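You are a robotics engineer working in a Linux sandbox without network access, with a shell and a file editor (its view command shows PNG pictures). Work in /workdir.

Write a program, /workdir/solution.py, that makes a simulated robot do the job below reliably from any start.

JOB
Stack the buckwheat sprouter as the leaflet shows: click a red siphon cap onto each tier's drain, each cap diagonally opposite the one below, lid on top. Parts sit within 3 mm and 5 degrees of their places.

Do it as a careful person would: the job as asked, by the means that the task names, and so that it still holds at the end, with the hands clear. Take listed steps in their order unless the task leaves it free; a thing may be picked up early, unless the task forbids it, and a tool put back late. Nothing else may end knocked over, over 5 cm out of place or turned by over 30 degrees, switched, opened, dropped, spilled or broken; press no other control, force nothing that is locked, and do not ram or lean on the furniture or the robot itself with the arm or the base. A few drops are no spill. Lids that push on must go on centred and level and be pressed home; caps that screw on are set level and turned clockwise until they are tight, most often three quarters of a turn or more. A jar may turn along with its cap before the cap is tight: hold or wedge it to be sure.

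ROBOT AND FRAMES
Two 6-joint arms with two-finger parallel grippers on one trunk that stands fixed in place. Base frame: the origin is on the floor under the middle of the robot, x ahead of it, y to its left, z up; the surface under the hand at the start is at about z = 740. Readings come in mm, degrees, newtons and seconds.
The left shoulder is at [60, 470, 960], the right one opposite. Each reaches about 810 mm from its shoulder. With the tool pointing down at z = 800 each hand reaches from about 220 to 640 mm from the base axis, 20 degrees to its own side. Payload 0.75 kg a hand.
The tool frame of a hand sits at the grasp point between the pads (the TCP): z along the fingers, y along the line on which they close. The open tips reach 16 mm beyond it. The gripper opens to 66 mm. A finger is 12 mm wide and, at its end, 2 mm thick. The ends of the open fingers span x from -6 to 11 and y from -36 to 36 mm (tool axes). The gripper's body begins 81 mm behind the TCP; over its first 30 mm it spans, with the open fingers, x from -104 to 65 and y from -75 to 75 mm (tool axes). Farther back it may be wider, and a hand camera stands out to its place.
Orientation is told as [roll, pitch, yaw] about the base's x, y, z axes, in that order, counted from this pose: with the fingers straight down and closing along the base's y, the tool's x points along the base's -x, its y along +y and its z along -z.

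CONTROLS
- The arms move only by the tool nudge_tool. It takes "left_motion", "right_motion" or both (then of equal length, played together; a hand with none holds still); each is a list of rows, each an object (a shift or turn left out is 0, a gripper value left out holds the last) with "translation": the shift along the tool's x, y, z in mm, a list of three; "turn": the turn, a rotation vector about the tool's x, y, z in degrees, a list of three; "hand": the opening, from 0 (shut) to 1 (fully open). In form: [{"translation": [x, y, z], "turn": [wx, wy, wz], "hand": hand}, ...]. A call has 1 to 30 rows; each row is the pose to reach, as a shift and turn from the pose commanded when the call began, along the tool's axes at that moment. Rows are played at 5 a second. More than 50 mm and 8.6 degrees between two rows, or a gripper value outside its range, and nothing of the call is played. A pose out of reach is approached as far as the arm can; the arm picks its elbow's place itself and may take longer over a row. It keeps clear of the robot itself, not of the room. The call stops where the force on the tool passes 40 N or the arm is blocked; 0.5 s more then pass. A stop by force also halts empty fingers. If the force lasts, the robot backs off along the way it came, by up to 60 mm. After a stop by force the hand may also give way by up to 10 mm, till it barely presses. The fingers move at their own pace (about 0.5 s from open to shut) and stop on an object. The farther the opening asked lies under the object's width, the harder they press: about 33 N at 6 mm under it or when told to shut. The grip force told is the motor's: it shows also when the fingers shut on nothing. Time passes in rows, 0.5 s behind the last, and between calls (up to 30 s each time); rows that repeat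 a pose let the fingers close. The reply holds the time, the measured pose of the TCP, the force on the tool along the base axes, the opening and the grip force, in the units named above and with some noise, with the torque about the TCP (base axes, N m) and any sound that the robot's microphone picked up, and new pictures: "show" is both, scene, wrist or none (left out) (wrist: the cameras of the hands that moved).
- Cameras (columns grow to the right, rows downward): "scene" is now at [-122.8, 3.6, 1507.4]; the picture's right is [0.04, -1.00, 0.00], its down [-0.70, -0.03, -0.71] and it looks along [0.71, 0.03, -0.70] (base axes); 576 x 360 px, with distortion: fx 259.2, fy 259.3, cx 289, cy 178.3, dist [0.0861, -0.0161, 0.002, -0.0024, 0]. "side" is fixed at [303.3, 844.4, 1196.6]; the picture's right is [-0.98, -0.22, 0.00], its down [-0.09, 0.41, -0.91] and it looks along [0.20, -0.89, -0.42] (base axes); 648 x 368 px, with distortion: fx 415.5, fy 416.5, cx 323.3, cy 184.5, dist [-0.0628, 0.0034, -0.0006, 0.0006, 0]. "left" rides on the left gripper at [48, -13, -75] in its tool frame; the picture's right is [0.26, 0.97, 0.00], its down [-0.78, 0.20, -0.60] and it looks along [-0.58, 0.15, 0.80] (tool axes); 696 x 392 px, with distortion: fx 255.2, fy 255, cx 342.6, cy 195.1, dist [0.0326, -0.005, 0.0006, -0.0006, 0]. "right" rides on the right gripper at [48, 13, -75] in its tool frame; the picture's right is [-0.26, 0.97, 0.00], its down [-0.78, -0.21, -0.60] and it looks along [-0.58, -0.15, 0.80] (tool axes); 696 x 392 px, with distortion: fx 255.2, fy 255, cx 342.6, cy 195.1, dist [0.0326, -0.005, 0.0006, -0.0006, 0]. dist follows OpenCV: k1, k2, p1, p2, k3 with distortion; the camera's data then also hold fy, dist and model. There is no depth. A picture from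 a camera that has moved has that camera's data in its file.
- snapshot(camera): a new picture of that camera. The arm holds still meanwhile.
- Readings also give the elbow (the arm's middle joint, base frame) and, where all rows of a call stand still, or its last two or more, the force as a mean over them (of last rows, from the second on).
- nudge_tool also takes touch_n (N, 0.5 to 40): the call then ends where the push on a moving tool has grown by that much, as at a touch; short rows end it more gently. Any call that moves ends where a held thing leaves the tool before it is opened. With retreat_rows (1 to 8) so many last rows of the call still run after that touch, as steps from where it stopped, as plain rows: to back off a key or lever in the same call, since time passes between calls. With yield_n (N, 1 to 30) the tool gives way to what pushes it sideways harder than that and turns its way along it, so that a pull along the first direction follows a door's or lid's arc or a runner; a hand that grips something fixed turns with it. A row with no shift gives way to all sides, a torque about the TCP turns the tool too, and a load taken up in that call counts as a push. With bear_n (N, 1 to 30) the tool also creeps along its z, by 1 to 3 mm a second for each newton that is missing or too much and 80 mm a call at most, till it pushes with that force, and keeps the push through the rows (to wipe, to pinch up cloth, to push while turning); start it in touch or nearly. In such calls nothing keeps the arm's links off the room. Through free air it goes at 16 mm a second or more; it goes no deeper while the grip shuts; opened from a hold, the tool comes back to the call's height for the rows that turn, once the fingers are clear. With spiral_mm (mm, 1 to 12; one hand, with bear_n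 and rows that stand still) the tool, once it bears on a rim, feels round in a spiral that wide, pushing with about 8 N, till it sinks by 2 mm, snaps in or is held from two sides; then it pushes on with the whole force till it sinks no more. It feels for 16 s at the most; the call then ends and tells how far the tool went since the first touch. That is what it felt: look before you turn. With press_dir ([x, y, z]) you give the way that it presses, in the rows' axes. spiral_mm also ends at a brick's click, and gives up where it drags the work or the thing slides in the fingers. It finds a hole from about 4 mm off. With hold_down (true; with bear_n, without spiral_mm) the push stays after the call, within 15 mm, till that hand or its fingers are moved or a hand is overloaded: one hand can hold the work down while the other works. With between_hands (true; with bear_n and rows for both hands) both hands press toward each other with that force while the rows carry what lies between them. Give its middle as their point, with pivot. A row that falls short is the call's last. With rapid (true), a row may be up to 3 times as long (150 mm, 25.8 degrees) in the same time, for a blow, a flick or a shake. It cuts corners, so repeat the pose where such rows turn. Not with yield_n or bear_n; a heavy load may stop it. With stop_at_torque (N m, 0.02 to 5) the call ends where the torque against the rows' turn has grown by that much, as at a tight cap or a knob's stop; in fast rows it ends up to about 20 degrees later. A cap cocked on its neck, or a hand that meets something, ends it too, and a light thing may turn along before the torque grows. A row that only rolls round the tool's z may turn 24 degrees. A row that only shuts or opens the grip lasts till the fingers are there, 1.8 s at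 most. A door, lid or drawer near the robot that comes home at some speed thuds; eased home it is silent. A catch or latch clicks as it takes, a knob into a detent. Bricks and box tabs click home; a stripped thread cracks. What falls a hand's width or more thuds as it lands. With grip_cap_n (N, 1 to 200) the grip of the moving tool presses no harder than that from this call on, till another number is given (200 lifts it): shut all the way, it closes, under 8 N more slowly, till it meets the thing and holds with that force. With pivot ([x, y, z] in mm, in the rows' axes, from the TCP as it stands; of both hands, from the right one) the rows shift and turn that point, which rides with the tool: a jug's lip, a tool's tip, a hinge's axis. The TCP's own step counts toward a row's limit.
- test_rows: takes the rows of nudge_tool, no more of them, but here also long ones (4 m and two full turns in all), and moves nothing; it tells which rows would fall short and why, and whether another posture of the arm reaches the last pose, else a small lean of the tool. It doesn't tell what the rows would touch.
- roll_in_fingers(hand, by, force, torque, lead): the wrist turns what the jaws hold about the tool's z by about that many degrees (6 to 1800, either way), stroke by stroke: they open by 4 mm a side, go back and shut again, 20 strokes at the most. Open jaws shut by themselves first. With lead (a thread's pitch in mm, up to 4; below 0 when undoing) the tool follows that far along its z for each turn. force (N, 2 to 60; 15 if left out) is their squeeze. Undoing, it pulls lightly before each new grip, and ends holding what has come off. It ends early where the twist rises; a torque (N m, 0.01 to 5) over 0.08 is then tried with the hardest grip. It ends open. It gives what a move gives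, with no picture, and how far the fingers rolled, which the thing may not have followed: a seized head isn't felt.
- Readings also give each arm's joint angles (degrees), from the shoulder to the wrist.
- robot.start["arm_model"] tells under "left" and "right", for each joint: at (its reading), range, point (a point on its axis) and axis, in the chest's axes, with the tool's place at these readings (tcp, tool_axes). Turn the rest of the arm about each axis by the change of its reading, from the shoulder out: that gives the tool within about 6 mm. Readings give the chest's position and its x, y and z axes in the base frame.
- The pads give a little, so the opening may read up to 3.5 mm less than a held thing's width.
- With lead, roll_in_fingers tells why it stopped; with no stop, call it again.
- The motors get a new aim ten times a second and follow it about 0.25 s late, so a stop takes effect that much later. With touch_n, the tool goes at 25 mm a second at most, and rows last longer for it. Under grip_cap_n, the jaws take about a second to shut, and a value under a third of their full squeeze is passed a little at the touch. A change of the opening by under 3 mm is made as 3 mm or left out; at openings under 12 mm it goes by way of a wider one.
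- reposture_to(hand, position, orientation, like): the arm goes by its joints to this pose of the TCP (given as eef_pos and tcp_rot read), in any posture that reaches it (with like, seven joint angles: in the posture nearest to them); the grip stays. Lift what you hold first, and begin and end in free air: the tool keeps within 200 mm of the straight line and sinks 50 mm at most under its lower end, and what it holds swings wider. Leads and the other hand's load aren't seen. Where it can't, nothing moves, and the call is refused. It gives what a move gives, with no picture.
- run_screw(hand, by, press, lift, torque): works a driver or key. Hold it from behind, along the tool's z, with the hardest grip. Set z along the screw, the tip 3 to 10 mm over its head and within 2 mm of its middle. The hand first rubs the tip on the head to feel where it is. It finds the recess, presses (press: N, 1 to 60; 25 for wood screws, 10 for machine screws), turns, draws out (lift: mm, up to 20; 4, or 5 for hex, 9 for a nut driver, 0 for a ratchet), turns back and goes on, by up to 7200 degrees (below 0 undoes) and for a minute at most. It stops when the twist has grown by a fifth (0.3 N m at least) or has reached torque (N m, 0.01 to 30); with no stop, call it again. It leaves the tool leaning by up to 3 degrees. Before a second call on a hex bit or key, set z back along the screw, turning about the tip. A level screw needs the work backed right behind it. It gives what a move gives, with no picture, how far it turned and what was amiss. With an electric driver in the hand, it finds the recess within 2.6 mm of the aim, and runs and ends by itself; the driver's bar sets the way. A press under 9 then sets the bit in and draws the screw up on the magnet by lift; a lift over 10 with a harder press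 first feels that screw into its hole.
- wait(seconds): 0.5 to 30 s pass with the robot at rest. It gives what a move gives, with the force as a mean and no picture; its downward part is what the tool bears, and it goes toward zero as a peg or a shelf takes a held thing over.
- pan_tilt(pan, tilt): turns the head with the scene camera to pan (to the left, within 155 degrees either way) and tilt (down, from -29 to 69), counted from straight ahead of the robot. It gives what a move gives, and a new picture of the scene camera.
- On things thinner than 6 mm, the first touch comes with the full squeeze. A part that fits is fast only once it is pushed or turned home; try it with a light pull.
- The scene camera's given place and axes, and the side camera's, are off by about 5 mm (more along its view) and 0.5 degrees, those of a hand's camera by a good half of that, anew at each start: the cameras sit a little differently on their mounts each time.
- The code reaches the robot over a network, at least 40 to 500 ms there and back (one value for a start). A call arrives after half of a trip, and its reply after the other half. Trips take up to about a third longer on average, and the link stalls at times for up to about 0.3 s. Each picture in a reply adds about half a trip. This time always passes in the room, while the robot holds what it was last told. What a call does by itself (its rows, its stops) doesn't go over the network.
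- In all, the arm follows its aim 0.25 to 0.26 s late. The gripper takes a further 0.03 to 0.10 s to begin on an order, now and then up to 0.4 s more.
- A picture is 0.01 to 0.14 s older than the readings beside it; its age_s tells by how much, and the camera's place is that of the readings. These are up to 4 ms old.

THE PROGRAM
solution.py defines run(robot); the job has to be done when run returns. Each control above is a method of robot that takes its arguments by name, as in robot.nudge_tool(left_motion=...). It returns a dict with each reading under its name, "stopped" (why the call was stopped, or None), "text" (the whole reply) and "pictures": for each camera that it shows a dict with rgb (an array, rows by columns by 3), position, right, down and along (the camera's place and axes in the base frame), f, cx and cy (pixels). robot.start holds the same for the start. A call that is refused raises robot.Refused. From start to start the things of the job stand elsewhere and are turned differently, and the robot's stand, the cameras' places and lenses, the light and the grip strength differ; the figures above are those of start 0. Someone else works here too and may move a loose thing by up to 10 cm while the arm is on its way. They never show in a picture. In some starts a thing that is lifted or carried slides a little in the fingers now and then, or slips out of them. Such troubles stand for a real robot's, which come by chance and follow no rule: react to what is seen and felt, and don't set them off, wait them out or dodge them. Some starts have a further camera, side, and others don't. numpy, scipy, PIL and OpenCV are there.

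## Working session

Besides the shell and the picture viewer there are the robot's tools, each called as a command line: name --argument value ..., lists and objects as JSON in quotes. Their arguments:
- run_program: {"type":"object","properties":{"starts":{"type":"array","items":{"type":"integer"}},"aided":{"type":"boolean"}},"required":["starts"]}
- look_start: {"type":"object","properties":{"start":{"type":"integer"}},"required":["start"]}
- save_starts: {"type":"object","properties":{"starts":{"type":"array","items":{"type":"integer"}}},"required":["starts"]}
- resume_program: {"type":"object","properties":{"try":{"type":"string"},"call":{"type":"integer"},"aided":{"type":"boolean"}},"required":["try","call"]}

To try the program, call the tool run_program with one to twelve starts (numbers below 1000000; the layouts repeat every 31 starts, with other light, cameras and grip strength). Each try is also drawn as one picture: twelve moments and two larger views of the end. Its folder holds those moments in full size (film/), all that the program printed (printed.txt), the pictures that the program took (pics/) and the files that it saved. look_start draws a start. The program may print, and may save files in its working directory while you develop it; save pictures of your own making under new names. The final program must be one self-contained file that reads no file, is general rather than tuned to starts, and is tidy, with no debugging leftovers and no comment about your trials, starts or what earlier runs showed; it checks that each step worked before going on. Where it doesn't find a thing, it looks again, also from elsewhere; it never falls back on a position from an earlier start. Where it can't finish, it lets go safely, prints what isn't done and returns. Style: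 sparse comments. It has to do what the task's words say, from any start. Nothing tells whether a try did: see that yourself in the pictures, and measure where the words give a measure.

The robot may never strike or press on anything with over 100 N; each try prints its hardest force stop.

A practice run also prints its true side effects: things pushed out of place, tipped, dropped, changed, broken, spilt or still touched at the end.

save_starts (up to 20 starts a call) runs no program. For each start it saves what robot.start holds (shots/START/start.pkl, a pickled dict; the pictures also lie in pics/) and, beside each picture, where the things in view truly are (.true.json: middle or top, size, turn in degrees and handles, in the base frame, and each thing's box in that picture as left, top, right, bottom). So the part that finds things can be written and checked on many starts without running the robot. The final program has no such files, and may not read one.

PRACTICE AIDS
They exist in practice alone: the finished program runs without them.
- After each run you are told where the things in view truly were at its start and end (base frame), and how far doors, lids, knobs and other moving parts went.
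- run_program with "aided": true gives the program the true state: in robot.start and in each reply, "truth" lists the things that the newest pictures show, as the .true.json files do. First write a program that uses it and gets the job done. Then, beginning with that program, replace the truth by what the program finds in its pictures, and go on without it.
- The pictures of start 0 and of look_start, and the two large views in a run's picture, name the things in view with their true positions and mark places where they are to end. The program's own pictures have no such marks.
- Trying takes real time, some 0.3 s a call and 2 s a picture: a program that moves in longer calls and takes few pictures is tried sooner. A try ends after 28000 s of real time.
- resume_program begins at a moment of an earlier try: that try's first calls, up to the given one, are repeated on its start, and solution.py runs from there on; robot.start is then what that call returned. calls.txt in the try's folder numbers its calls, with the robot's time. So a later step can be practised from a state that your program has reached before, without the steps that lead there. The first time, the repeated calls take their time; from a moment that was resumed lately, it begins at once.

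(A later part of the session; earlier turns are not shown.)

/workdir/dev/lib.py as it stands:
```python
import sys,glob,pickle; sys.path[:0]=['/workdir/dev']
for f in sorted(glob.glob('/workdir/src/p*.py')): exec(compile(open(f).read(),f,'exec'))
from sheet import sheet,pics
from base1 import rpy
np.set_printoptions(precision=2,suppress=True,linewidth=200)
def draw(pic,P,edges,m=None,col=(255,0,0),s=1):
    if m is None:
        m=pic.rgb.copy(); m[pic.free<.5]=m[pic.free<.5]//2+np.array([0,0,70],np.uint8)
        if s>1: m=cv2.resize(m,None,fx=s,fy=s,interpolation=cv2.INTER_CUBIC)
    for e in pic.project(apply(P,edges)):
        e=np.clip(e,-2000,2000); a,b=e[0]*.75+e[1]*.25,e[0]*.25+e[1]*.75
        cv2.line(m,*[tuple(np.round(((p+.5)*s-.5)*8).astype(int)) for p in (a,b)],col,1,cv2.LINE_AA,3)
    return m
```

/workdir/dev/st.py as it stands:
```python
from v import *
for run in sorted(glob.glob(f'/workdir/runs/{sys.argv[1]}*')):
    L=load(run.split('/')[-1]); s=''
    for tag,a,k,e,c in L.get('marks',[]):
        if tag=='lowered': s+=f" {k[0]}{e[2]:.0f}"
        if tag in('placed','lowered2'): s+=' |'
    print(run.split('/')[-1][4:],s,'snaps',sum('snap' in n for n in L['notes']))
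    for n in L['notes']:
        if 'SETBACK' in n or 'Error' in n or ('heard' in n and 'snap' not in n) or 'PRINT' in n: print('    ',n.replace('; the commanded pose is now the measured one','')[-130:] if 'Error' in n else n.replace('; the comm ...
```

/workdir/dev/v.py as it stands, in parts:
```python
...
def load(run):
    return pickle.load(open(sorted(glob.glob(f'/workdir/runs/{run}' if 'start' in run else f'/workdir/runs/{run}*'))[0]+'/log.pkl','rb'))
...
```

run_program --starts '[3,4,6,7,8,9,10,11,12,13]' --aided true

```text
start 3: the program ran to its end; ended at 498 s after 240 calls; force stops 0; side effects: none; picture: runs/015_start3/film.png
truly, at the start (base frame, mm): sprouting tier middle [470.0, 188.0, 763.0], turned -6.0 degrees; sprouting tier middle [617.0, 198.0, 763.0], turned -96.0 degrees; sprouting tier middle [587.0, -380.0, 763.0], turned -178.0 degrees; sprouter lid middle [441.0, -375.0, 760.0], turned -88.0 degrees; sprouter drip basin middle [486.0, -64.0, 758.0], turned 49.0 degrees; siphon cap middle [454.0, 321.0, 753.0], turned -96.0 degrees; siphon cap middle [509.0, 315.0, 753.0], turned -96.0 degrees; siphon cap middle [445.0, -490.0, 753.0], turned -88.0 degrees; sprouter parts tray middle [545.0, 226.0, 745.0], turned -96.0 degrees; sprouter fittings tray middle [513.0, -413.0, 745.0], turned -88.0 degrees
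truly, at the end (base frame, mm): sprouting tier middle [314.0, 4.0, 789.0], turned 0.0 degrees; sprouting tier middle [315.0, 3.0, 853.0], turned 0.0 degrees; sprouting tier middle [315.0, 3.0, 821.0], turned 180.0 degrees; sprouter lid middle [316.0, 2.0, 882.0], turned 0.0 degrees; sprouter drip basin middle [315.0, 4.0, 758.0], turned 90.0 degrees; siphon cap middle [344.0, 34.0, 789.0], turned -126.0 degrees; siphon cap middle [345.0, 33.0, 853.0], turned -126.0 degrees; siphon cap middle [284.0, -27.0, 821.0], turned -28.0 degrees; brown gift box lid flap middle [315.0, -689.0, 741.0], turned to 0.0 degrees (shut 90.0, open 0.0); sprouter fittings tray middle [513.0, -413.0, 745.0], turned -88.0 degrees; brown gift box left lid wing middle [215.0, -782.0, 741.0], turned to 0.0 degrees (shut 90.0, open 0.0); brown gift box lid middle [315.0, -785.0, 741.0], turned to 0.0 degrees (shut 90.0, open 0.0); brown gift box right lid wing middle [415.0, -782.0, 741.0], turned to 0.0 degrees (shut 90.0, open 0.0); brown gift box back wall middle [315.0, -886.0, 741.0], turned to -0.0 degrees (shut 90.0, open 0.0); brown gift box left back ear middle [205.0, -886.0, 741.0], turned to 0.0 degrees (shut 90.0, open 0.0)
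truly, parts that move: brown gift box lid flap turns from 90 (shut) to 0 (open) degrees: 0 at the start, 0 to 0 on the way, 0 at the end; brown gift box left lid wing turns from 90 (shut) to 0 (open) degrees: 0 at the start, 0 to 0 on the way, 0 at the end; brown gift box lid turns from 90 (shut) to 0 (open) degrees: 0 at the start, 0 to 0 on the way, 0 at the end; brown gift box right lid wing turns from 90 (shut) to 0 (open) degrees: 0 at the start, 0 to 0 on the way, 0 at the end; brown gift box back wall turns from 90 (shut) to 0 (open) degrees: -0 at the start, -0 to -0 on the way, -0 at the end; brown gift box left back ear turns from 90 (shut) to 0 (open) degrees: 0 at the start, 0 to 0 on the way, 0 at the end; brown gift box right back ear turns from 90 (shut) to 0 (open) degrees: 0 at the start, 0 to 0 on the way, 0 at the end

start 4: the program ran to its end; ended at 489 s after 243 calls; force stops 0; side effects: none; picture: runs/015_start4/film.png
truly, at the start (base frame, mm): sprouting tier middle [485.0, 190.0, 763.0], turned 0.0 degrees; sprouting tier middle [630.0, 215.0, 763.0], turned -90.0 degrees; sprouting tier middle [593.0, -291.0, 763.0], turned -165.0 degrees; sprouter lid middle [450.0, -320.0, 760.0], turned -75.0 degrees; sprouter drip basin middle [514.0, -48.0, 758.0], turned 5.0 degrees; siphon cap middle [455.0, 320.0, 753.0], turned -90.0 degrees; siphon cap middle [510.0, 320.0, 753.0], turned -90.0 degrees; siphon cap middle [481.0, -431.0, 753.0], turned -75.0 degrees; sprouter parts tray middle [555.0, 235.0, 745.0], turned -90.0 degrees
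truly, at the end (base frame, mm): sprouting tier middle [320.0, -2.0, 789.0], turned 0.0 degrees; sprouting tier middle [320.0, -1.0, 821.0], turned -180.0 degrees; sprouting tier middle [321.0, -1.0, 853.0], turned 0.0 degrees; sprouter lid middle [322.0, -1.0, 882.0], turned 0.0 degrees; sprouter drip basin middle [320.0, -1.0, 758.0], turned 0.0 degrees; siphon cap middle [350.0, 29.0, 789.0], turned -120.0 degrees; siphon cap middle [351.0, 29.0, 853.0], turned -120.0 degrees; siphon cap middle [291.0, -31.0, 821.0], turned -14.0 degrees; brown gift box lid flap middle [315.0, -689.0, 741.0], turned to 0.0 degrees (shut 90.0, open 0.0); brown gift box left lid wing middle [215.0, -782.0, 741.0], turned to 0.0 degrees (shut 90.0, open 0.0); brown gift box lid middle [315.0, -785.0, 741.0], turned to 0.0 degrees (shut 90.0, open 0.0); brown gift box right lid wing middle [415.0, -782.0, 741.0], turned to 0.0 degrees (shut 90.0, open 0.0); sprouter fittings tray middle [528.0, -340.0, 745.0], turned -75.0 degrees; brown gift box back wall middle [315.0, -886.0, 741.0], turned to -0.0 degrees (shut 90.0, open 0.0); brown gift box left back ear middle [205.0, -886.0, 741.0], turned to 0.0 degrees (shut 90.0, open 0.0)
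truly, parts that move: brown gift box lid flap turns from 90 (shut) to 0 (open) degrees: 0 at the start, 0 to 0 on the way, 0 at the end; brown gift box left lid wing turns from 90 (shut) to 0 (open) degrees: 0 at the start, 0 to 0 on the way, 0 at the end; brown gift box lid turns from 90 (shut) to 0 (open) degrees: 0 at the start, 0 to 0 on the way, 0 at the end; brown gift box right lid wing turns from 90 (shut) to 0 (open) degrees: 0 at the start, 0 to 0 on the way, 0 at the end; brown gift box back wall turns from 90 (shut) to 0 (open) degrees: -0 at the start, -0 to -0 on the way, -0 at the end; brown gift box left back ear turns from 90 (shut) to 0 (open) degrees: 0 at the start, 0 to 0 on the way, 0 at the end

start 6: the program ran to its end; ended at 397 s after 164 calls; force stops 0; side effects: sprouter tier1 was dropped, not set down; picture: runs/015_start6/film.png
truly, at the start (base frame, mm): sprouting tier middle [484.0, 191.0, 763.0], turned 2.0 degrees; sprouting tier middle [628.0, 221.0, 763.0], turned -88.0 degrees; sprouting tier middle [600.0, -363.0, 763.0], turned 177.0 degrees; sprouter lid middle [456.0, -344.0, 760.0], turned -93.0 degrees; sprouter drip basin middle [536.0, -102.0, 758.0], turned -148.0 degrees; siphon cap middle [450.0, 320.0, 753.0], turned -88.0 degrees; siphon cap middle [505.0, 322.0, 753.0], turned -88.0 degrees; siphon cap middle [449.0, -459.0, 753.0], turned -93.0 degrees; sprouter parts tray middle [553.0, 238.0, 745.0], turned -88.0 degrees; sprouter fittings tray middle [524.0, -388.0, 745.0], turned -93.0 degrees
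truly, at the end (base frame, mm): sprouting tier middle [302.0, -55.0, 789.0], turned -16.0 degrees; sprouting tier middle [458.0, 32.0, 759.0], turned 0.0 degrees; sprouting tier middle [600.0, -363.0, 763.0], turned 177.0 degrees; sprouter lid middle [456.0, -344.0, 760.0], turned -93.0 degrees; sprouter drip basin middle [303.0, -54.0, 758.0], turned 164.0 degrees; siphon cap middle [450.0, 320.0, 753.0], turned -88.0 degrees; siphon cap middle [505.0, 322.0, 753.0], turned -88.0 degrees; siphon cap middle [449.0, -459.0, 753.0], turned -93.0 degrees; brown gift box lid flap middle [315.0, -689.0, 741.0], turned to 0.0 degrees (shut 90.0, open 0.0); brown gift box left lid wing middle [215.0, -782.0, 741.0], turned to 0.0 degrees (shut 90.0, open 0.0); brown gift box lid middle [315.0, -785.0, 741.0], turned to 0.0 degrees (shut 90.0, open 0.0); sprouter fittings tray middle [524.0, -388.0, 745.0], turned -93.0 degrees; brown gift box right lid wing middle [415.0, -782.0, 741.0], turned to 0.0 degrees (shut 90.0, open 0.0); brown gift box back wall middle [315.0, -886.0, 741.0], turned to -0.0 degrees (shut 90.0, open 0.0); brown gift box left back ear middle [205.0, -886.0, 741.0], turned to 0.0 degrees (shut 90.0, open 0.0)
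truly, parts that move: brown gift box lid flap turns from 90 (shut) to 0 (open) degrees: 0 at the start, 0 to 0 on the way, 0 at the end; brown gift box left lid wing turns from 90 (shut) to 0 (open) degrees: 0 at the start, 0 to 0 on the way, 0 at the end; brown gift box lid turns from 90 (shut) to 0 (open) degrees: 0 at the start, 0 to 0 on the way, 0 at the end; brown gift box right lid wing turns from 90 (shut) to 0 (open) degrees: 0 at the start, 0 to 0 on the way, 0 at the end; brown gift box back wall turns from 90 (shut) to 0 (open) degrees: -0 at the start, -0 to -0 on the way, -0 at the end; brown gift box left back ear turns from 90 (shut) to 0 (open) degrees: 0 at the start, 0 to 0 on the way, 0 at the end; brown gift box right back ear turns from 90 (shut) to 0 (open) degrees: 0 at the start, 0 to 0 on the way, 0 at the end
EXC st
    raise Setback("gave up")
<run_path>.Setback: gave up

start 7: the program ran to its end; ended at 577 s after 277 calls; force stops 0; side effects: none; picture: runs/015_start7/film.png
truly, at the start (base frame, mm): sprouting tier middle [480.0, 208.0, 763.0], turned -2.0 degrees; sprouting tier middle [626.0, 228.0, 763.0], turned -92.0 degrees; sprouting tier middle [589.0, -391.0, 763.0], turned 175.0 degrees; sprouter lid middle [446.0, -369.0, 760.0], turned -95.0 degrees; sprouter drip basin middle [521.0, -75.0, 758.0], turned 84.0 degrees; siphon cap middle [455.0, 339.0, 753.0], turned -92.0 degrees; siphon cap middle [510.0, 337.0, 753.0], turned -92.0 degrees; siphon cap middle [436.0, -484.0, 753.0], turned -95.0 degrees; sprouter parts tray middle [552.0, 251.0, 745.0], turned -92.0 degrees; sprouter fittings tray middle [512.0, -415.0, 745.0], turned -95.0 degrees
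truly, at the end (base frame, mm): sprouting tier middle [328.0, -3.0, 789.0], turned -91.0 degrees; sprouting tier middle [328.0, -4.0, 853.0], turned -91.0 degrees; sprouting tier middle [327.0, -3.0, 821.0], turned 89.0 degrees; sprouter lid middle [329.0, -4.0, 882.0], turned -1.0 degrees; sprouter drip basin middle [327.0, -2.0, 758.0], turned 89.0 degrees; siphon cap middle [298.0, 27.0, 821.0], turned -123.0 degrees; siphon cap middle [358.0, -34.0, 853.0], turned 27.0 degrees; siphon cap middle [357.0, -33.0, 789.0], turned -43.0 degrees; brown gift box lid flap middle [315.0, -689.0, 741.0], turned to 0.0 degrees (shut 90.0, open 0.0); sprouter fittings tray middle [512.0, -415.0, 745.0], turned -95.0 degrees; brown gift box left lid wing middle [215.0, -782.0, 741.0], turned to 0.0 degrees (shut 90.0, open 0.0); brown gift box lid middle [315.0, -785.0, 741.0], turned to 0.0 degrees (shut 90.0, open 0.0); brown gift box right lid wing middle [415.0, -782.0, 741.0], turned to 0.0 degrees (shut 90.0, open 0.0); brown gift box back wall middle [315.0, -886.0, 741.0], turned to -0.0 degrees (shut 90.0, open 0.0); brown gift box left back ear middle [205.0, -886.0, 741.0], turned to 0.0 degrees (shut 90.0, open 0.0)
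truly, parts that move: brown gift box lid flap turns from 90 (shut) to 0 (open) degrees: 0 at the start, 0 to 0 on the way, 0 at the end; brown gift box left lid wing turns from 90 (shut) to 0 (open) degrees: 0 at the start, 0 to 0 on the way, 0 at the end; brown gift box lid turns from 90 (shut) to 0 (open) degrees: 0 at the start, 0 to 0 on the way, 0 at the end; brown gift box right lid wing turns from 90 (shut) to 0 (open) degrees: 0 at the start, 0 to 0 on the way, 0 at the end; brown gift box back wall turns from 90 (shut) to 0 (open) degrees: -0 at the start, -0 to -0 on the way, -0 at the end; brown gift box left back ear turns from 90 (shut) to 0 (open) degrees: 0 at the start, 0 to 0 on the way, 0 at the end; brown gift box right back ear turns from 90 (shut) to 0 (open) degrees: 0 at the start, 0 to 0 on the way, 0 at the end

start 8: the program ran to its end; ended at 571 s after 260 calls; force stops 0; side effects: none; picture: runs/015_start8/film.png
truly, at the start (base frame, mm): sprouting tier middle [475.0, 236.0, 763.0], turned -4.0 degrees; sprouting tier middle [621.0, 251.0, 763.0], turned -94.0 degrees; sprouting tier middle [578.0, -301.0, 763.0], turned -176.0 degrees; sprouter lid middle [432.0, -303.0, 760.0], turned -86.0 degrees; sprouter drip basin middle [587.0, -27.0, 758.0], turned -27.0 degrees; siphon cap middle [454.0, 368.0, 753.0], turned -94.0 degrees; siphon cap middle [509.0, 364.0, 753.0], turned -94.0 degrees; siphon cap middle [441.0, -417.0, 753.0], turned -86.0 degrees; sprouter parts tray middle [548.0, 276.0, 745.0], turned -94.0 degrees; sprouter fittings tray middle [505.0, -337.0, 745.0], turned -86.0 degrees
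truly, at the end (base frame, mm): sprouting tier middle [312.0, -1.0, 789.0], turned -89.0 degrees; sprouting tier middle [312.0, -3.0, 853.0], turned -89.0 degrees; sprouting tier middle [312.0, -2.0, 821.0], turned 91.0 degrees; sprouter lid middle [312.0, -3.0, 882.0], turned 1.0 degrees; sprouter drip basin middle [313.0, -2.0, 758.0], turned 1.0 degrees; siphon cap middle [342.0, -32.0, 853.0], turned -34.0 degrees; siphon cap middle [282.0, 28.0, 821.0], turned -167.0 degrees; siphon cap middle [343.0, -31.0, 789.0], turned -26.0 degrees; brown gift box lid flap middle [315.0, -639.0, 741.0], turned to 0.0 degrees (shut 90.0, open 0.0); brown gift box left lid wing middle [215.0, -732.0, 741.0], turned to 0.0 degrees (shut 90.0, open 0.0); brown gift box lid middle [315.0, -735.0, 741.0], turned to 0.0 degrees (shut 90.0, open 0.0); brown gift box right lid wing middle [415.0, -732.0, 741.0], turned to 0.0 degrees (shut 90.0, open 0.0); sprouter fittings tray middle [505.0, -337.0, 745.0], turned -86.0 degrees; brown gift box back wall middle [315.0, -836.0, 741.0], turned to -0.0 degrees (shut 90.0, open 0.0); brown gift box left back ear middle [205.0, -836.0, 741.0], turned to 0.0 degrees (shut 90.0, open 0.0); granola bar middle [510.0, -770.0, 748.0], turned -87.0 degrees
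truly, parts that move: brown gift box lid flap turns from 90 (shut) to 0 (open) degrees: 0 at the start, 0 to 0 on the way, 0 at the end; brown gift box lid turns from 90 (shut) to 0 (open) degrees: 0 at the start, 0 to 0 on the way, 0 at the end; brown gift box left lid wing turns from 90 (shut) to 0 (open) degrees: 0 at the start, 0 to 0 on the way, 0 at the end; brown gift box right lid wing turns from 90 (shut) to 0 (open) degrees: 0 at the start, 0 to 0 on the way, 0 at the end; brown gift box back wall turns from 90 (shut) to 0 (open) degrees: -0 at the start, -0 to -0 on the way, -0 at the end; brown gift box left back ear turns from 90 (shut) to 0 (open) degrees: 0 at the start, 0 to 0 on the way, 0 at the end; brown gift box right back ear turns from 90 (shut) to 0 (open) degrees: 0 at the start, 0 to 0 on the way, 0 at the end

start 9: the program ran to its end; ended at 537 s after 247 calls; force stops 0; side effects: none; picture: runs/015_start9/film.png
truly, at the start (base frame, mm): sprouting tier middle [482.0, 201.0, 763.0], turned 0.0 degrees; sprouting tier middle [627.0, 225.0, 763.0], turned -90.0 degrees; sprouting tier middle [590.0, -342.0, 763.0], turned 177.0 degrees; sprouter lid middle [446.0, -325.0, 760.0], turned -93.0 degrees; sprouter drip basin middle [556.0, -10.0, 758.0], turned 87.0 degrees; siphon cap middle [453.0, 332.0, 753.0], turned -90.0 degrees; siphon cap middle [508.0, 331.0, 753.0], turned -90.0 degrees; siphon cap middle [440.0, -439.0, 753.0], turned -93.0 degrees; sprouter parts tray middle [552.0, 246.0, 745.0], turned -90.0 degrees
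truly, at the end (base frame, mm): sprouting tier middle [314.0, 4.0, 789.0], turned 1.0 degrees; sprouting tier middle [314.0, 4.0, 853.0], turned 1.0 degrees; sprouting tier middle [314.0, 5.0, 821.0], turned -179.0 degrees; sprouter lid middle [314.0, 4.0, 882.0], turned 1.0 degrees; sprouter drip basin middle [314.0, 5.0, 758.0], turned 91.0 degrees; siphon cap middle [343.0, 35.0, 789.0], turned -122.0 degrees; siphon cap middle [343.0, 35.0, 853.0], turned -120.0 degrees; siphon cap middle [284.0, -26.0, 821.0], turned -31.0 degrees; brown gift box lid flap middle [315.0, -689.0, 741.0], turned to 0.0 degrees (shut 90.0, open 0.0); brown gift box left lid wing middle [215.0, -782.0, 741.0], turned to 0.0 degrees (shut 90.0, open 0.0); brown gift box lid middle [315.0, -785.0, 741.0], turned to 0.0 degrees (shut 90.0, open 0.0); sprouter fittings tray middle [514.0, -368.0, 745.0], turned -93.0 degrees; brown gift box right lid wing middle [415.0, -782.0, 741.0], turned to 0.0 degrees (shut 90.0, open 0.0); brown gift box back wall middle [315.0, -886.0, 741.0], turned to -0.0 degrees (shut 90.0, open 0.0); brown gift box left back ear middle [205.0, -886.0, 741.0], turned to 0.0 degrees (shut 90.0, open 0.0)
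truly, parts that move: brown gift box lid flap turns from 90 (shut) to 0 (open) degrees: 0 at the start, 0 to 0 on the way, 0 at the end; brown gift box left lid wing turns from 90 (shut) to 0 (open) degrees: 0 at the start, 0 to 0 on the way, 0 at the end; brown gift box lid turns from 90 (shut) to 0 (open) degrees: 0 at the start, 0 to 0 on the way, 0 at the end; brown gift box right lid wing turns from 90 (shut) to 0 (open) degrees: 0 at the start, 0 to 0 on the way, 0 at the end; brown gift box back wall turns from 90 (shut) to 0 (open) degrees: -0 at the start, -0 to -0 on the way, -0 at the end; brown gift box left back ear turns from 90 (shut) to 0 (open) degrees: 0 at the start, 0 to 0 on the way, 0 at the end; brown gift box right back ear turns from 90 (shut) to 0 (open) degrees: 0 at the start, 0 to 0 on the way, 0 at the end

start 10: the program ran to its end; ended at 381 s after 192 calls; force stops 0; side effects: none; picture: runs/015_start10/film.png
truly, at the start (base frame, mm): sprouting tier middle [472.0, 203.0, 763.0], turned -4.0 degrees; sprouting tier middle [619.0, 217.0, 763.0], turned -94.0 degrees; sprouting tier middle [596.0, -331.0, 763.0], turned -177.0 degrees; sprouter lid middle [451.0, -330.0, 760.0], turned -87.0 degrees; sprouter drip basin middle [493.0, -71.0, 758.0], turned -29.0 degrees; siphon cap middle [452.0, 335.0, 753.0], turned -94.0 degrees; siphon cap middle [507.0, 330.0, 753.0], turned -94.0 degrees; siphon cap middle [458.0, -444.0, 753.0], turned -87.0 degrees; sprouter parts tray middle [546.0, 242.0, 745.0], turned -94.0 degrees; sprouter fittings tray middle [523.0, -365.0, 745.0], turned -87.0 degrees
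truly, at the end (base frame, mm): sprouting tier middle [318.0, -2.0, 789.0], turned -91.0 degrees; sprouting tier middle [318.0, -4.0, 853.0], turned -91.0 degrees; sprouting tier middle [318.0, -3.0, 821.0], turned 89.0 degrees; sprouter lid middle [451.0, -330.0, 760.0], turned -87.0 degrees; sprouter drip basin middle [318.0, -3.0, 758.0], turned -1.0 degrees; siphon cap middle [288.0, 28.0, 821.0], turned -126.0 degrees; siphon cap middle [507.0, 330.0, 753.0], turned -94.0 degrees; siphon cap middle [347.0, -33.0, 789.0], turned -27.0 degrees; brown gift box lid flap middle [315.0, -689.0, 741.0], turned to 0.0 degrees (shut 90.0, open 0.0); brown gift box left lid wing middle [215.0, -782.0, 741.0], turned to 0.0 degrees (shut 90.0, open 0.0); brown gift box lid middle [315.0, -785.0, 741.0], turned to 0.0 degrees (shut 90.0, open 0.0); sprouter fittings tray middle [523.0, -365.0, 745.0], turned -87.0 degrees; brown gift box right lid wing middle [415.0, -782.0, 741.0], turned to 0.0 degrees (shut 90.0, open 0.0); brown gift box back wall middle [315.0, -886.0, 741.0], turned to -0.0 degrees (shut 90.0, open 0.0); brown gift box left back ear middle [205.0, -886.0, 741.0], turned to 0.0 degrees (shut 90.0, open 0.0)
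truly, parts that move: brown gift box lid flap turns from 90 (shut) to 0 (open) degrees: 0 at the start, 0 to 0 on the way, 0 at the end; brown gift box left lid wing turns from 90 (shut) to 0 (open) degrees: 0 at the start, 0 to 0 on the way, 0 at the end; brown gift box lid turns from 90 (shut) to 0 (open) degrees: 0 at the start, 0 to 0 on the way, 0 at the end; brown gift box right lid wing turns from 90 (shut) to 0 (open) degrees: 0 at the start, 0 to 0 on the way, 0 at the end; brown gift box back wall turns from 90 (shut) to 0 (open) degrees: -0 at the start, -0 to -0 on the way, -0 at the end; brown gift box left back ear turns from 90 (shut) to 0 (open) degrees: 0 at the start, 0 to 0 on the way, 0 at the end; brown gift box right back ear turns from 90 (shut) to 0 (open) degrees: 0 at the start, 0 to 0 on the way, 0 at the end
EXC st
    raise Setback("gave up")
<run_path>.Setback: gave up

start 11: the program ran to its end; ended at 482 s after 236 calls; force stops 0; side effects: none; picture: runs/015_start11/film.png
truly, at the start (base frame, mm): sprouting tier middle [485.0, 290.0, 763.0], turned 0.0 degrees; sprouting tier middle [630.0, 315.0, 763.0], turned -90.0 degrees; sprouting tier middle [578.0, -226.0, 763.0], turned -166.0 degrees; sprouter lid middle [435.0, -251.0, 760.0], turned -76.0 degrees; sprouter drip basin middle [534.0, 49.0, 758.0], turned 125.0 degrees; siphon cap middle [455.0, 420.0, 753.0], turned -90.0 degrees; siphon cap middle [510.0, 420.0, 753.0], turned -90.0 degrees; siphon cap middle [462.0, -362.0, 753.0], turned -76.0 degrees; sprouter parts tray middle [555.0, 335.0, 745.0], turned -90.0 degrees; sprouter fittings tray middle [512.0, -273.0, 745.0], turned -76.0 degrees
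truly, at the end (base frame, mm): sprouting tier middle [319.0, 4.0, 821.0], turned 1.0 degrees; sprouting tier middle [319.0, 5.0, 853.0], turned -179.0 degrees; sprouting tier middle [318.0, 4.0, 789.0], turned -179.0 degrees; sprouter lid middle [320.0, 4.0, 882.0], turned 1.0 degrees; sprouter drip basin middle [318.0, 4.0, 758.0], turned 90.0 degrees; siphon cap middle [348.0, 35.0, 821.0], turned -150.0 degrees; siphon cap middle [289.0, -27.0, 789.0], turned -149.0 degrees; siphon cap middle [290.0, -26.0, 853.0], turned -15.0 degrees; brown gift box lid flap middle [315.0, -589.0, 741.0], turned to 0.0 degrees (shut 90.0, open 0.0); brown gift box left lid wing middle [215.0, -682.0, 741.0], turned to 0.0 degrees (shut 90.0, open 0.0); brown gift box lid middle [315.0, -685.0, 741.0], turned to 0.0 degrees (shut 90.0, open 0.0); brown gift box right lid wing middle [416.0, -682.0, 741.0], turned to 0.0 degrees (shut 90.0, open 0.0); brown gift box back wall middle [315.0, -786.0, 741.0], turned to -0.0 degrees (shut 90.0, open 0.0); brown gift box left back ear middle [205.0, -786.0, 741.0], turned to 0.0 degrees (shut 90.0, open 0.0); granola bar middle [510.0, -720.0, 748.0], turned -87.0 degrees; brown gift box right back ear middle [426.0, -786.0, 741.0], turned to 0.0 degrees (shut 90.0, open 0.0)
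truly, parts that move: brown gift box lid flap turns from 90 (shut) to 0 (open) degrees: 0 at the start, 0 to 0 on the way, 0 at the end; brown gift box lid turns from 90 (shut) to 0 (open) degrees: 0 at the start, 0 to 0 on the way, 0 at the end; brown gift box left lid wing turns from 90 (shut) to 0 (open) degrees: 0 at the start, 0 to 0 on the way, 0 at the end; brown gift box right lid wing turns from 90 (shut) to 0 (open) degrees: 0 at the start, 0 to 0 on the way, 0 at the end; brown gift box back wall turns from 90 (shut) to 0 (open) degrees: -0 at the start, -0 to -0 on the way, -0 at the end; brown gift box left back ear turns from 90 (shut) to 0 (open) degrees: 0 at the start, 0 to 0 on the way, 0 at the end; brown gift box right back ear turns from 90 (shut) to 0 (open) degrees: 0 at the start, 0 to 0 on the way, 0 at the end

start 12: the program ran to its end; ended at 435 s after 219 calls; force stops 0; side effects: none; picture: runs/015_start12/film.png
truly, at the start (base frame, mm): sprouting tier middle [466.0, 232.0, 763.0], turned -8.0 degrees; sprouting tier middle [613.0, 237.0, 763.0], turned -98.0 degrees; sprouting tier middle [605.0, -326.0, 763.0], turned -175.0 degrees; sprouter lid middle [460.0, -328.0, 760.0], turned -85.0 degrees; sprouter drip basin middle [538.0, -77.0, 758.0], turned 72.0 degrees; siphon cap middle [453.0, 365.0, 753.0], turned -98.0 degrees; siphon cap middle [508.0, 357.0, 753.0], turned -98.0 degrees; siphon cap middle [470.0, -443.0, 753.0], turned -85.0 degrees; sprouter fittings tray middle [533.0, -362.0, 745.0], turned -85.0 degrees; sprouter parts tray middle [541.0, 267.0, 745.0], turned -98.0 degrees
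truly, at the end (base frame, mm): sprouting tier middle [322.0, -2.0, 789.0], turned -90.0 degrees; sprouting tier middle [321.0, -2.0, 853.0], turned -91.0 degrees; sprouting tier middle [321.0, -2.0, 821.0], turned 89.0 degrees; sprouter lid middle [460.0, -328.0, 760.0], turned -85.0 degrees; sprouter drip basin middle [322.0, -2.0, 758.0], turned 90.0 degrees; siphon cap middle [453.0, 365.0, 753.0], turned -98.0 degrees; siphon cap middle [292.0, 29.0, 821.0], turned -160.0 degrees; siphon cap middle [352.0, -32.0, 789.0], turned -26.0 degrees; brown gift box lid flap middle [315.0, -689.0, 741.0], turned to 0.0 degrees (shut 90.0, open 0.0); brown gift box left lid wing middle [215.0, -782.0, 741.0], turned to 0.0 degrees (shut 90.0, open 0.0); brown gift box lid middle [315.0, -785.0, 741.0], turned to 0.0 degrees (shut 90.0, open 0.0); brown gift box right lid wing middle [415.0, -782.0, 741.0], turned to 0.0 degrees (shut 90.0, open 0.0); sprouter fittings tray middle [533.0, -362.0, 745.0], turned -85.0 degrees; sprouter parts tray middle [541.0, 267.0, 745.0], turned -98.0 degrees; brown gift box back wall middle [315.0, -886.0, 741.0], turned to -0.0 degrees (shut 90.0, open 0.0); brown gift box left back ear middle [205.0, -886.0, 741.0], turned to 0.0 degrees (shut 90.0, open 0.0)
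truly, parts that move: brown gift box lid flap turns from 90 (shut) to 0 (open) degrees: 0 at the start, 0 to 0 on the way, 0 at the end; brown gift box left lid wing turns from 90 (shut) to 0 (open) degrees: 0 at the start, 0 to 0 on the way, 0 at the end; brown gift box lid turns from 90 (shut) to 0 (open) degrees: 0 at the start, 0 to 0 on the way, 0 at the end; brown gift box right lid wing turns from 90 (shut) to 0 (open) degrees: 0 at the start, 0 to 0 on the way, 0 at the end; brown gift box back wall turns from 90 (shut) to 0 (open) degrees: -0 at the start, -0 to -0 on the way, -0 at the end; brown gift box left back ear turns from 90 (shut) to 0 (open) degrees: 0 at the start, 0 to 0 on the way, 0 at the end; brown gift box right back ear turns from 90 (shut) to 0 (open) degrees: 0 at the start, 0 to 0 on the way, 0 at the end
EXC st
    raise Setback("gave up")
<run_path>.Setback: gave up

start 13: the program ran to its end; ended at 457 s after 232 calls; force stops 0; side effects: none; picture: runs/015_start13/film.png
truly, at the start (base frame, mm): sprouting tier middle [485.0, 290.0, 763.0], turned 0.0 degrees; sprouting tier middle [630.0, 315.0, 763.0], turned -90.0 degrees; sprouting tier middle [613.0, -266.0, 763.0], turned 179.0 degrees; sprouter lid middle [468.0, -254.0, 760.0], turned -91.0 degrees; sprouter drip basin middle [531.0, -3.0, 758.0], turned -132.0 degrees; siphon cap middle [455.0, 420.0, 753.0], turned -90.0 degrees; siphon cap middle [510.0, 420.0, 753.0], turned -90.0 degrees; siphon cap middle [466.0, -369.0, 753.0], turned -91.0 degrees; sprouter parts tray middle [555.0, 335.0, 745.0], turned -90.0 degrees
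truly, at the end (base frame, mm): sprouting tier middle [330.0, 3.0, 789.0], turned -90.0 degrees; sprouting tier middle [331.0, 2.0, 853.0], turned -90.0 degrees; sprouting tier middle [330.0, 3.0, 821.0], turned 90.0 degrees; sprouter lid middle [460.0, -290.0, 760.0], turned -91.0 degrees; sprouter drip basin middle [330.0, 3.0, 758.0], turned -90.0 degrees; siphon cap middle [455.0, 420.0, 753.0], turned -90.0 degrees; siphon cap middle [300.0, 33.0, 821.0], turned -150.0 degrees; siphon cap middle [361.0, -26.0, 789.0], turned -31.0 degrees; brown gift box lid flap middle [315.0, -589.0, 741.0], turned to 0.0 degrees (shut 90.0, open 0.0); brown gift box left lid wing middle [215.0, -682.0, 741.0], turned to 0.0 degrees (shut 90.0, open 0.0); brown gift box lid middle [315.0, -685.0, 741.0], turned to 0.0 degrees (shut 90.0, open 0.0); brown gift box right lid wing middle [416.0, -682.0, 741.0], turned to 0.0 degrees (shut 90.0, open 0.0); brown gift box back wall middle [315.0, -786.0, 741.0], turned to -0.0 degrees (shut 90.0, open 0.0); brown gift box left back ear middle [205.0, -786.0, 741.0], turned to 0.0 degrees (shut 90.0, open 0.0); brown gift box right back ear middle [426.0, -786.0, 741.0], turned to 0.0 degrees (shut 90.0, open 0.0); granola bar middle [510.0, -720.0, 748.0], turned -87.0 degrees
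truly, parts that move: brown gift box lid flap turns from 90 (shut) to 0 (open) degrees: 0 at the start, 0 to 0 on the way, 0 at the end; brown gift box left lid wing turns from 90 (shut) to 0 (open) degrees: 0 at the start, 0 to 0 on the way, 0 at the end; brown gift box lid turns from 90 (shut) to 0 (open) degrees: 0 at the start, 0 to 0 on the way, 0 at the end; brown gift box right lid wing turns from 90 (shut) to 0 (open) degrees: 0 at the start, 0 to 0 on the way, 0 at the end; brown gift box back wall turns from 90 (shut) to 0 (open) degrees: -0 at the start, -0 to -0 on the way, -0 at the end; brown gift box left back ear turns from 90 (shut) to 0 (open) degrees: 0 at the start, 0 to 0 on the way, 0 at the end; brown gift box right back ear turns from 90 (shut) to 0 (open) degrees: 0 at the start, 0 to 0 on the way, 0 at the end
EXC st
    raise Setback("gave up")
<run_path>.Setback: gave up
```

```bash
cd /workdir/dev && python3 st.py 015
```

```text
start10  t2 | c4 c2 | t-0 | c6 c1 | t2 | snaps 2
     #184 SETBACK no hand can bring the part to its place
     #189 SETBACK no hand can bring the part to its place
     #190 SETBACK no hand can bring the part to its place
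     #191 SETBACK no hand can bring the part to its place
     #192 SETBACK gave up
start11  t-1 | c5 c2 | t2 | c3 c1 | t3 | c4 c2 | l3 | snaps 3
start12  t-1 | c4 c-0 | t2 | c5 c0 | t1 | snaps 2
     #44 SETBACK the right arm was stopped: stopped in row 7 (right hand): the held thing left the tool
     #211 SETBACK no hand can bring the part to its place
     #216 SETBACK no hand can bring the part to its place
     #217 SETBACK no hand can bring the part to its place
     #218 SETBACK no hand can bring the part to its place
     #219 SETBACK gave up
start13  t2 | c3 c3 | t7 t6 t7 t6 | c5 c-1 | t2 | snaps 2
     #224 SETBACK no hand can bring the part to its place
     #229 SETBACK no hand can bring the part to its place
     #230 SETBACK no hand can bring the part to its place
     #231 SETBACK no hand can bring the part to its place
     #232 SETBACK gave up
start3  t2 | c4 c2 | t1 | c4 c1 | t1 | c3 c2 | l2 | snaps 3
start4  t1 | c5 c0 | t1 | c4 c1 | t3 | c3 c0 | l1 | snaps 3
start6  t3 | snaps 0
     #74 SETBACK the tier does not sit down in the stack
     #101 SETBACK the basin is not where it was
     #102   | heard: thud
     #129 SETBACK the basin is not where it was
     #157 SETBACK the basin is not where it was
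     #158   | heard: thud
     #164 SETBACK gave up
start7  t1 | c4 c1 | t4 | c5 c3 | t3 | c9 c9 c6 c0 | l0 | snaps 3
     #117 SETBACK the right arm was stopped: stopped in row 9 (right hand): the held thing left the tool
     #247 SETBACK no lid is in sight
start8  t2 | c3 c1 | t1 | c4 c1 | t3 | c3 c1 | l1 | snaps 3
     #171 SETBACK push
start9  t1 | c4 c1 | t1 | c4 c0 | t1 | c3 c1 | l1 | snaps 3
```

```bash
cd /workdir/dev && grep -E "^#(4[6-9]|[56][0-9]|7[0-4]) " ../runs/015_start6/notes.txt | sed 's/  */ /g' | cut -c1-150; tail -3 ../runs/015_start6/notes.txt | cut -c1-120; echo; awk '/STACK_TIER/{n++} n==2' ../runs/015_start13/notes.txt | sed '/FIT_CAP/,$d' | sed 's/  */ /g' | cut -c1-150
```

```text
#46 fit30 green sup 0.39 seen 0.36 chi 0.5 [ 0. 0.1 -0.1 -0.1 0.2 0. ]
#47 RELEASE
#51 fit32 green sup 0.46 seen 1.00 chi 0.9 [ 0.4 0.8 -3.1 0.2 0. 0.1]
#51 STACK_TIER
#51 choose left tier [483.4 195. 782.1] from [ -36. 451.4 -181.4 0.1 -0.1 -51.7] to [ -66.1 499.8 -155.4 0. 0. -23.7]
#56 fit34 white sup 0.65 seen 1.00 chi 0.7 [-0. 0.9 0. -0. 0. -0. ]
#58 fit36 white sup 0.50 seen 0.81 chi 1.4 [ 0.5 -0.7 0.2 -0.2 0.3 0. ]
#63 fit38 white sup 0.50 seen 0.31 chi 1.3 [ 0.2 0. -1.6 -0.2 0.9 -0. ]
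#65 fit40 white sup 0.34 seen 0.33 chi 1.4 [-0. -0.7 -0.6 -0.1 0.3 -0.1]
#65 fit41 white sup 0.43 seen 0.33 chi 0.9 [ 0.1 -1.6 -2.7 3. 0.2 -0. ]
#65 fit42 green sup 0.52 seen 1.00 chi 1.2 [-1.7 -1. -1.3 0. -0. 0.6]
#67 fit44 white sup 0.46 seen 0.33 chi 2.0 [-0.1 -1.2 0.1 -0. 0.2 -0. ]
#70 lowered l tier [-0.3 -1.3 3.4 -0.3 -0. -0. ] F [-2.3 4.9 2.8] o 2.2 
#70 RELEASE
#74 fit46 white sup 0.48 seen 1.00 chi 0.7 [ 0.5 2.1 -0.9 0.6 -0.6 0.2]
#74 placed l tier [ 0.1 0.2 3. 0.1 -0.6 0.2] F [ 2.3 -3.1 0.3] o 65.9 true [318.0, -2.0] [770.0, 808.0] y0.0 t0
#74 SETBACK the tier does not sit down in the stack
#164 left offsets [-0.  -0.  -0.1 -1.7  1.3 -0.1] mount [ 47.5 -14.5 -73.4] lag [[0.11, -0.26, -0.02, 0.16, 0.3, 0.09], 
#164 right offsets [ 0.6 -0.  -0.1 -1.3 -1.1  1.2] mount [ 48.4  12.1 -79.3] lag [[0.13, -0.26, 0.12, 0.19, 0.21, 0.15],
#164 cpu 15

#113 STACK_TIER
#113 choose right tier [ 613.3 -270.8 782.5] from [ 19.8 526. -180.3 11.3 -4.1 69.1] to [ 65.6 577.9 -123.1 -10.9 -4.9 -66. ]
#116 fit66 white sup 0.66 seen 1.00 chi 0.6 [-0.3 0.7 0.6 -0.1 0.1 -0.1]
#118 fit68 white sup 0.68 seen 0.80 chi 1.2 [-0.4 -0.5 0.7 0.2 -0.1 0. ]
#124 fit70 white sup 0.60 seen 0.27 chi 0.7 [ 0.2 -0.1 -0.6 0.2 -0.4 -0. ]
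#126 fit72 white sup 0.07 seen 0.27 chi 1.3 [ 0.4 0. -0.6 -0.1 -0.1 -0.1]
#126 fit73 white sup 0.38 seen 0.23 chi 2.6 [ 0.4 10.1 0.8 -5.3 -0. 0.1]
#126 fit74 white sup 0.74 seen 0.99 chi 0.8 [ 0. -1.5 -0.6 -0.1 0. 0.1]
#128 fit76 white sup 0.53 seen 0.23 chi 2.9 [ 0.3 1.6 0.2 -2.1 -0.2 -0.2]
#134 lowered r tier [ 0.1 1.4 7.2 -0.4 -0.9 -0.2] F [ -5.8 -11.8 1.7] o 2.3 
#136 fit78 white sup 0.13 seen 0.23 chi 1.7 [ 0.5 0.1 -0.2 -0.6 -0. -0.1]
#136 fit79 white sup 0.58 seen 0.30 chi 3.0 [ 0.4 -11.2 -1.8 -0.3 -0. 0. ]
#136 fit80 white sup 0.49 seen 0.85 chi 2.9 [-0.6 5.5 0.6 0.6 0.1 -0.1]
#136 fit81 white sup 0.73 seen 0.86 chi 1.0 [-0.7 11.2 -0.7 -0.1 0.8 0.2]
#138 fit82 white sup 0.53 seen 0.30 chi 1.0 [ 0.3 -0. 0.5 -0.2 0.1 -0. ]
#140 lowered r tier [ 0.1 1.3 5.9 -0.4 -0.7 0. ] F [4.2 8. 7.8] o 2.3 
#142 fit84 white sup 0.62 seen 0.30 chi 0.8 [ 0.3 0. 0.3 -0.2 0. 0. ]
#142 fit86 white sup 0.76 seen 0.90 chi 1.1 [ 0.4 0. 0.1 0. -0.7 0.3]
#144 fit88 white sup 0.56 seen 0.30 chi 0.5 [ 0.1 -0. -0.1 -0.2 -0.1 0. ]
#150 lowered r tier [ 0. 1.1 6.6 -0.2 -0.5 0.2] F [-3.3 -6.1 0.1] o 2.3 
#152 fit90 white sup 0.61 seen 0.30 chi 0.8 [ 0.2 0.1 0.4 -0.4 -0. 0. ]
#152 fit92 white sup 0.75 seen 0.88 chi 0.9 [ 0.3 0.2 0.1 0. -0.1 0.3]
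#154 fit94 white sup 0.64 seen 0.30 chi 0.4 [ 0.1 0. 0.1 -0.1 -0. -0. ]
#160 lowered r tier [ 0.7 2. 6.1 -0.4 -0.8 -0.1] F [ 6.1 11.3 8.9] o 2.3 
#160 RELEASE
#164 fit96 white sup 0.64 seen 1.00 chi 1.7 [ 0.2 -2.2 -5.6 0.7 0.8 -0.1]
#164 placed r tier [ 3. 2.7 1.6 0.2 -0.1 -0.1] F [ 0.2 -0.1 -1.2] o 66.1 true [331.0, 4.0] [802.0, 840.0] y90.0 t0
```

```bash
cd /workdir/dev && python3 v.py 015_start13 c 119 135 | cut -c1-150; python3 v.py 015_start13 f 70 73 76 79 94 96
```

```text
119 nudge r 4 242.6 [556.2, -289.9, 807.5] [1.0, -15.2, 85.4] F [2.0, 0.8, -0.8] o 20.5 0.0 
120 nudge r 4 244.1 [555.8, -288.7, 784.3] [0.8, -14.9, 85.3] F [-4.1, -2.3, 0.1] o 20.5 0.2 
121 nudge r 4 245.5 [557.7, -289.1, 784.3] [0.7, -15.0, 85.4] F [-1.6, -0.2, -1.3] o 20.5 0.1 
122 nudge r 2 246.8 [557.8, -289.1, 784.4] [0.7, -15.0, 85.4] F [-2.0, -0.7, -0.4] o 2.3 24.7 
123 nudge r 5 248.4 [556.3, -291.3, 812.1] [0.8, -15.0, 85.3] F [6.4, 1.3, -1.3] o 2.3 25.0 
124 nudge r 1 249.2 [556.2, -291.4, 812.0] [0.8, -15.0, 85.3] F [7.1, 1.7, -1.6] o 2.3 25.1 
125 nudge r 29 256.0 [211.6, -122.3, 989.5] [2.2, -9.0, -2.9] F [0.3, -0.1, -0.5] o 2.3 25.5 
126 nudge r 1 256.9 [211.6, -122.3, 989.5] [2.2, -9.0, -2.9] F [-0.3, 0.9, -1.2] o 2.3 25.2 
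127 nudge r 14 260.6 [304.6, 58.2, 867.6] [2.0, -3.5, -2.0] F [-5.8, -12.3, -0.8] o 2.7 25.1 
128 nudge r 1 261.5 [304.6, 58.3, 867.9] [2.0, -3.5, -2.0] F [-6.2, -11.5, -1.4] o 2.7 24.8 
129 nudge r 4 263.2 [304.5, 60.1, 848.7] [1.7, -1.2, -2.1] F [0.8, 3.2, 1.0] o 3.0 25.0 
130 nudge r 4 264.6 [305.1, 59.2, 849.3] [1.5, -1.5, -2.1] F [-1.5, -2.1, 1.0] o 2.7 25.3 
131 nudge r 4 266.1 [304.9, 58.4, 850.6] [1.5, -1.4, -2.1] F [-4.0, -10.2, -0.4] o 2.7 25.3 
132 nudge r 4 267.5 [306.3, 59.7, 850.5] [1.7, -1.5, -2.0] F [2.8, 6.5, 2.4] o 2.3 24.8 
133 nudge r 4 268.9 [306.0, 59.1, 849.4] [1.7, -1.4, -2.0] F [3.1, 11.6, 3.2] o 2.3 25.1 
134 nudge r 10 271.6 [306.8, 59.4, 846.4] [2.3, -1.7, -2.4] F [-5.8, -11.8, 1.7] o 2.3 25.0 
135 nudge r 13 274.9 [264.2, -81.1, 989.0] [1.9, -1.4, -2.3] F [0.5, 0.8, -0.9] o 2.3 25.3 
```

View /tmp/a.png

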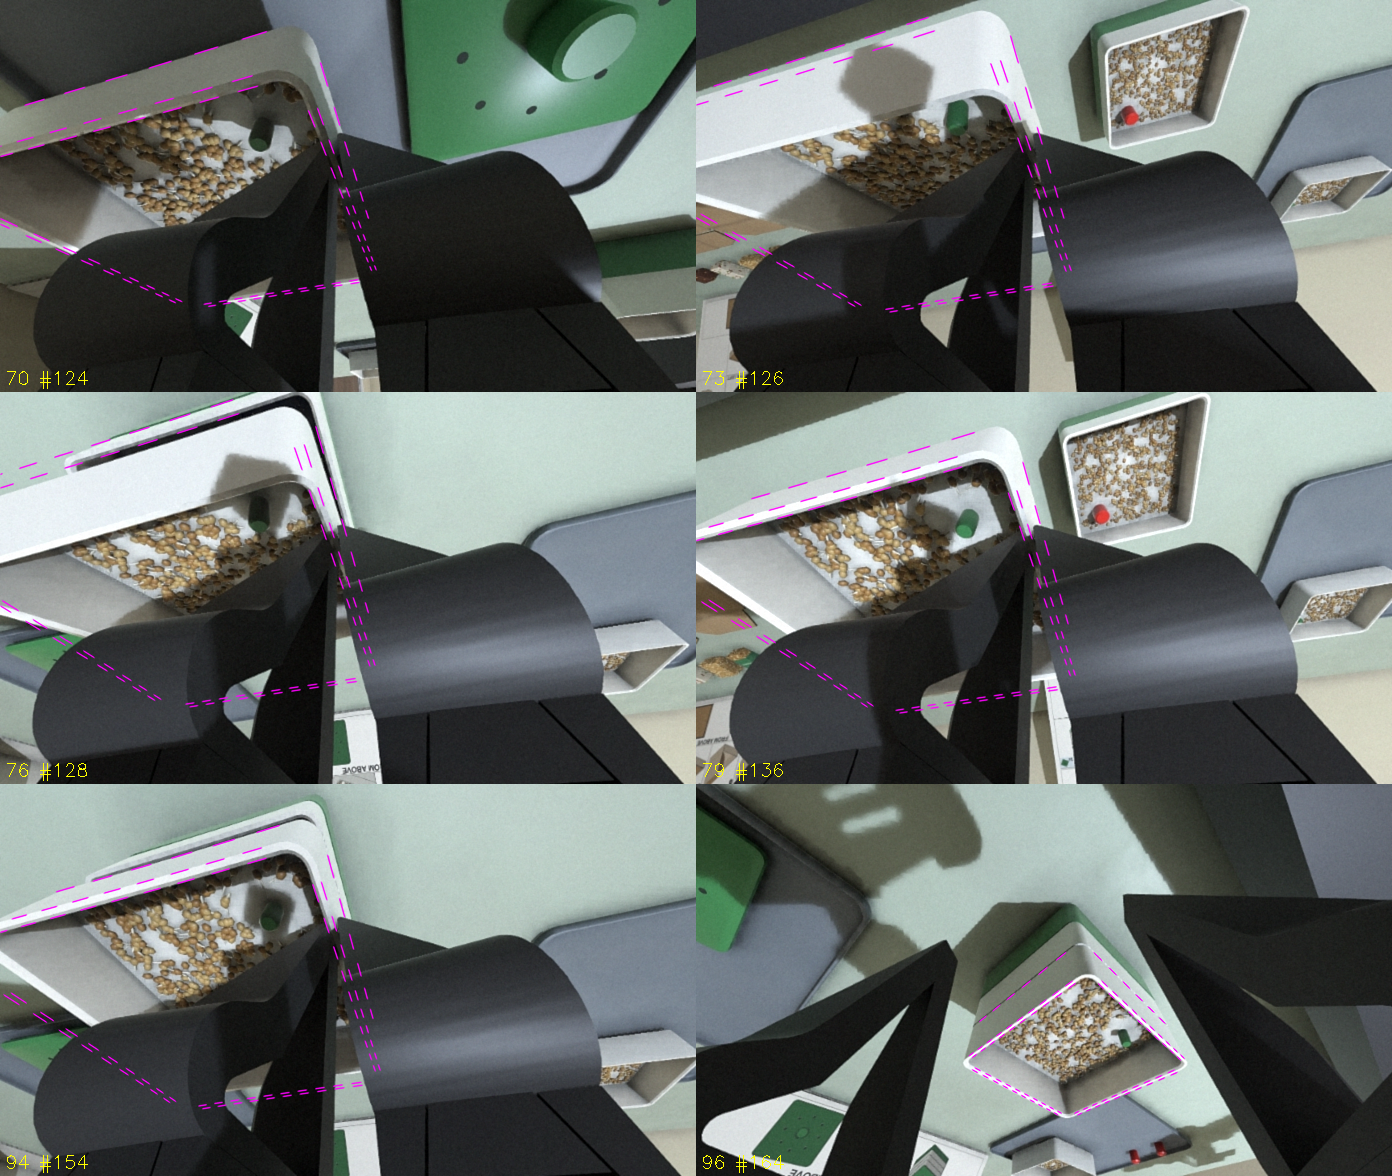

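```bash
cd /workdir/dev && cat > tr.py <<'E'
from v import *
L=load(sys.argv[1]); name=sys.argv[2]; a,b=(map(int,sys.argv[3:5]) if len(sys.argv)>3 else (0,9999)); seen=set()
for i,(n,kw,r) in enumerate(L['calls'],1):
    if a<=i<=b and (kw.get('show') or n=='pan_tilt'):
        for t in r.get('truth') or []:
            k=(tuple(t.get('centre',())),t.get('yaw'),t.get('tilt'))
            if name in t['name'] and 'gift' not in t['name'] and k not in seen: seen.add(k); print(i,*k,t['foot_top_z'])
E
python3 tr.py 015_start13 'sprouter lid'; python3 tr.py 015_start13 tier 118 164; grep -E "choose|SURVEY" ../runs/015_start13/notes.txt | sed 's/  */ /g' | cut -c1-60
```

```text
3 (468.0, -254.0, 760.0) -91.0 0 [744.0, 777.0]
31 (459.0, -291.0, 760.0) -91.0 0 [744.0, 777.0]
93 (460.0, -290.0, 760.0) -91.0 0 [744.0, 777.0]
118 (318.0, 1.0, 789.0) -90.0 0 [770.0, 808.0]
118 (630.0, 315.0, 763.0) -90.0 0 [744.0, 782.0]
118 (613.0, -266.0, 763.0) 179.0 0 [744.0, 782.0]
124 (612.0, -269.0, 790.0) 179.0 0 [771.0, 810.0]
126 (236.0, -178.0, 957.0) 90.0 15 [922.0, 992.0]
128 (319.0, 4.0, 789.0) -90.0 0 [770.0, 808.0]
128 (323.0, 2.0, 838.0) 90.0 17 [800.0, 876.0]
136 (329.0, 2.0, 789.0) -90.0 0 [770.0, 808.0]
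136 (291.0, -138.0, 963.0) 90.0 1 [942.0, 983.0]
138 (328.0, 1.0, 831.0) 90.0 2 [809.0, 852.0]
142 (329.0, 2.0, 789.0) -89.0 0 [770.0, 808.0]
142 (291.0, -157.0, 964.0) 90.0 2 [943.0, 985.0]
144 (329.0, 4.0, 837.0) 90.0 1 [817.0, 857.0]
152 (329.0, 1.0, 789.0) -89.0 0 [770.0, 808.0]
152 (292.0, -161.0, 964.0) 90.0 1 [944.0, 984.0]
154 (331.0, 3.0, 840.0) 91.0 1 [819.0, 860.0]
164 (330.0, 3.0, 789.0) -90.0 0 [770.0, 808.0]
164 (331.0, 4.0, 821.0) 90.0 0 [802.0, 840.0]
#2 SURVEY
#33 choose right basin [531.3 -6.1 776.1] from [ 49.6 634.8 
#51 choose left tier [490.9 292.3 782.5] from [ -29.3 481. -
#79 choose right cap [ 468. -370. 763.5] from [ 13.7 423.1 -
#113 choose right tier [ 613.3 -270.8 782.5] from [ 19.8 526
#164 choose left cap [516. 420. 763.5] from [ -6.2 462.2 -19
#198 choose left tier [636. 311.1 783.9] from [ -15.8 538.8 
#225 SURVEY
#229 SURVEY
#230 SURVEY
#231 SURVEY
```

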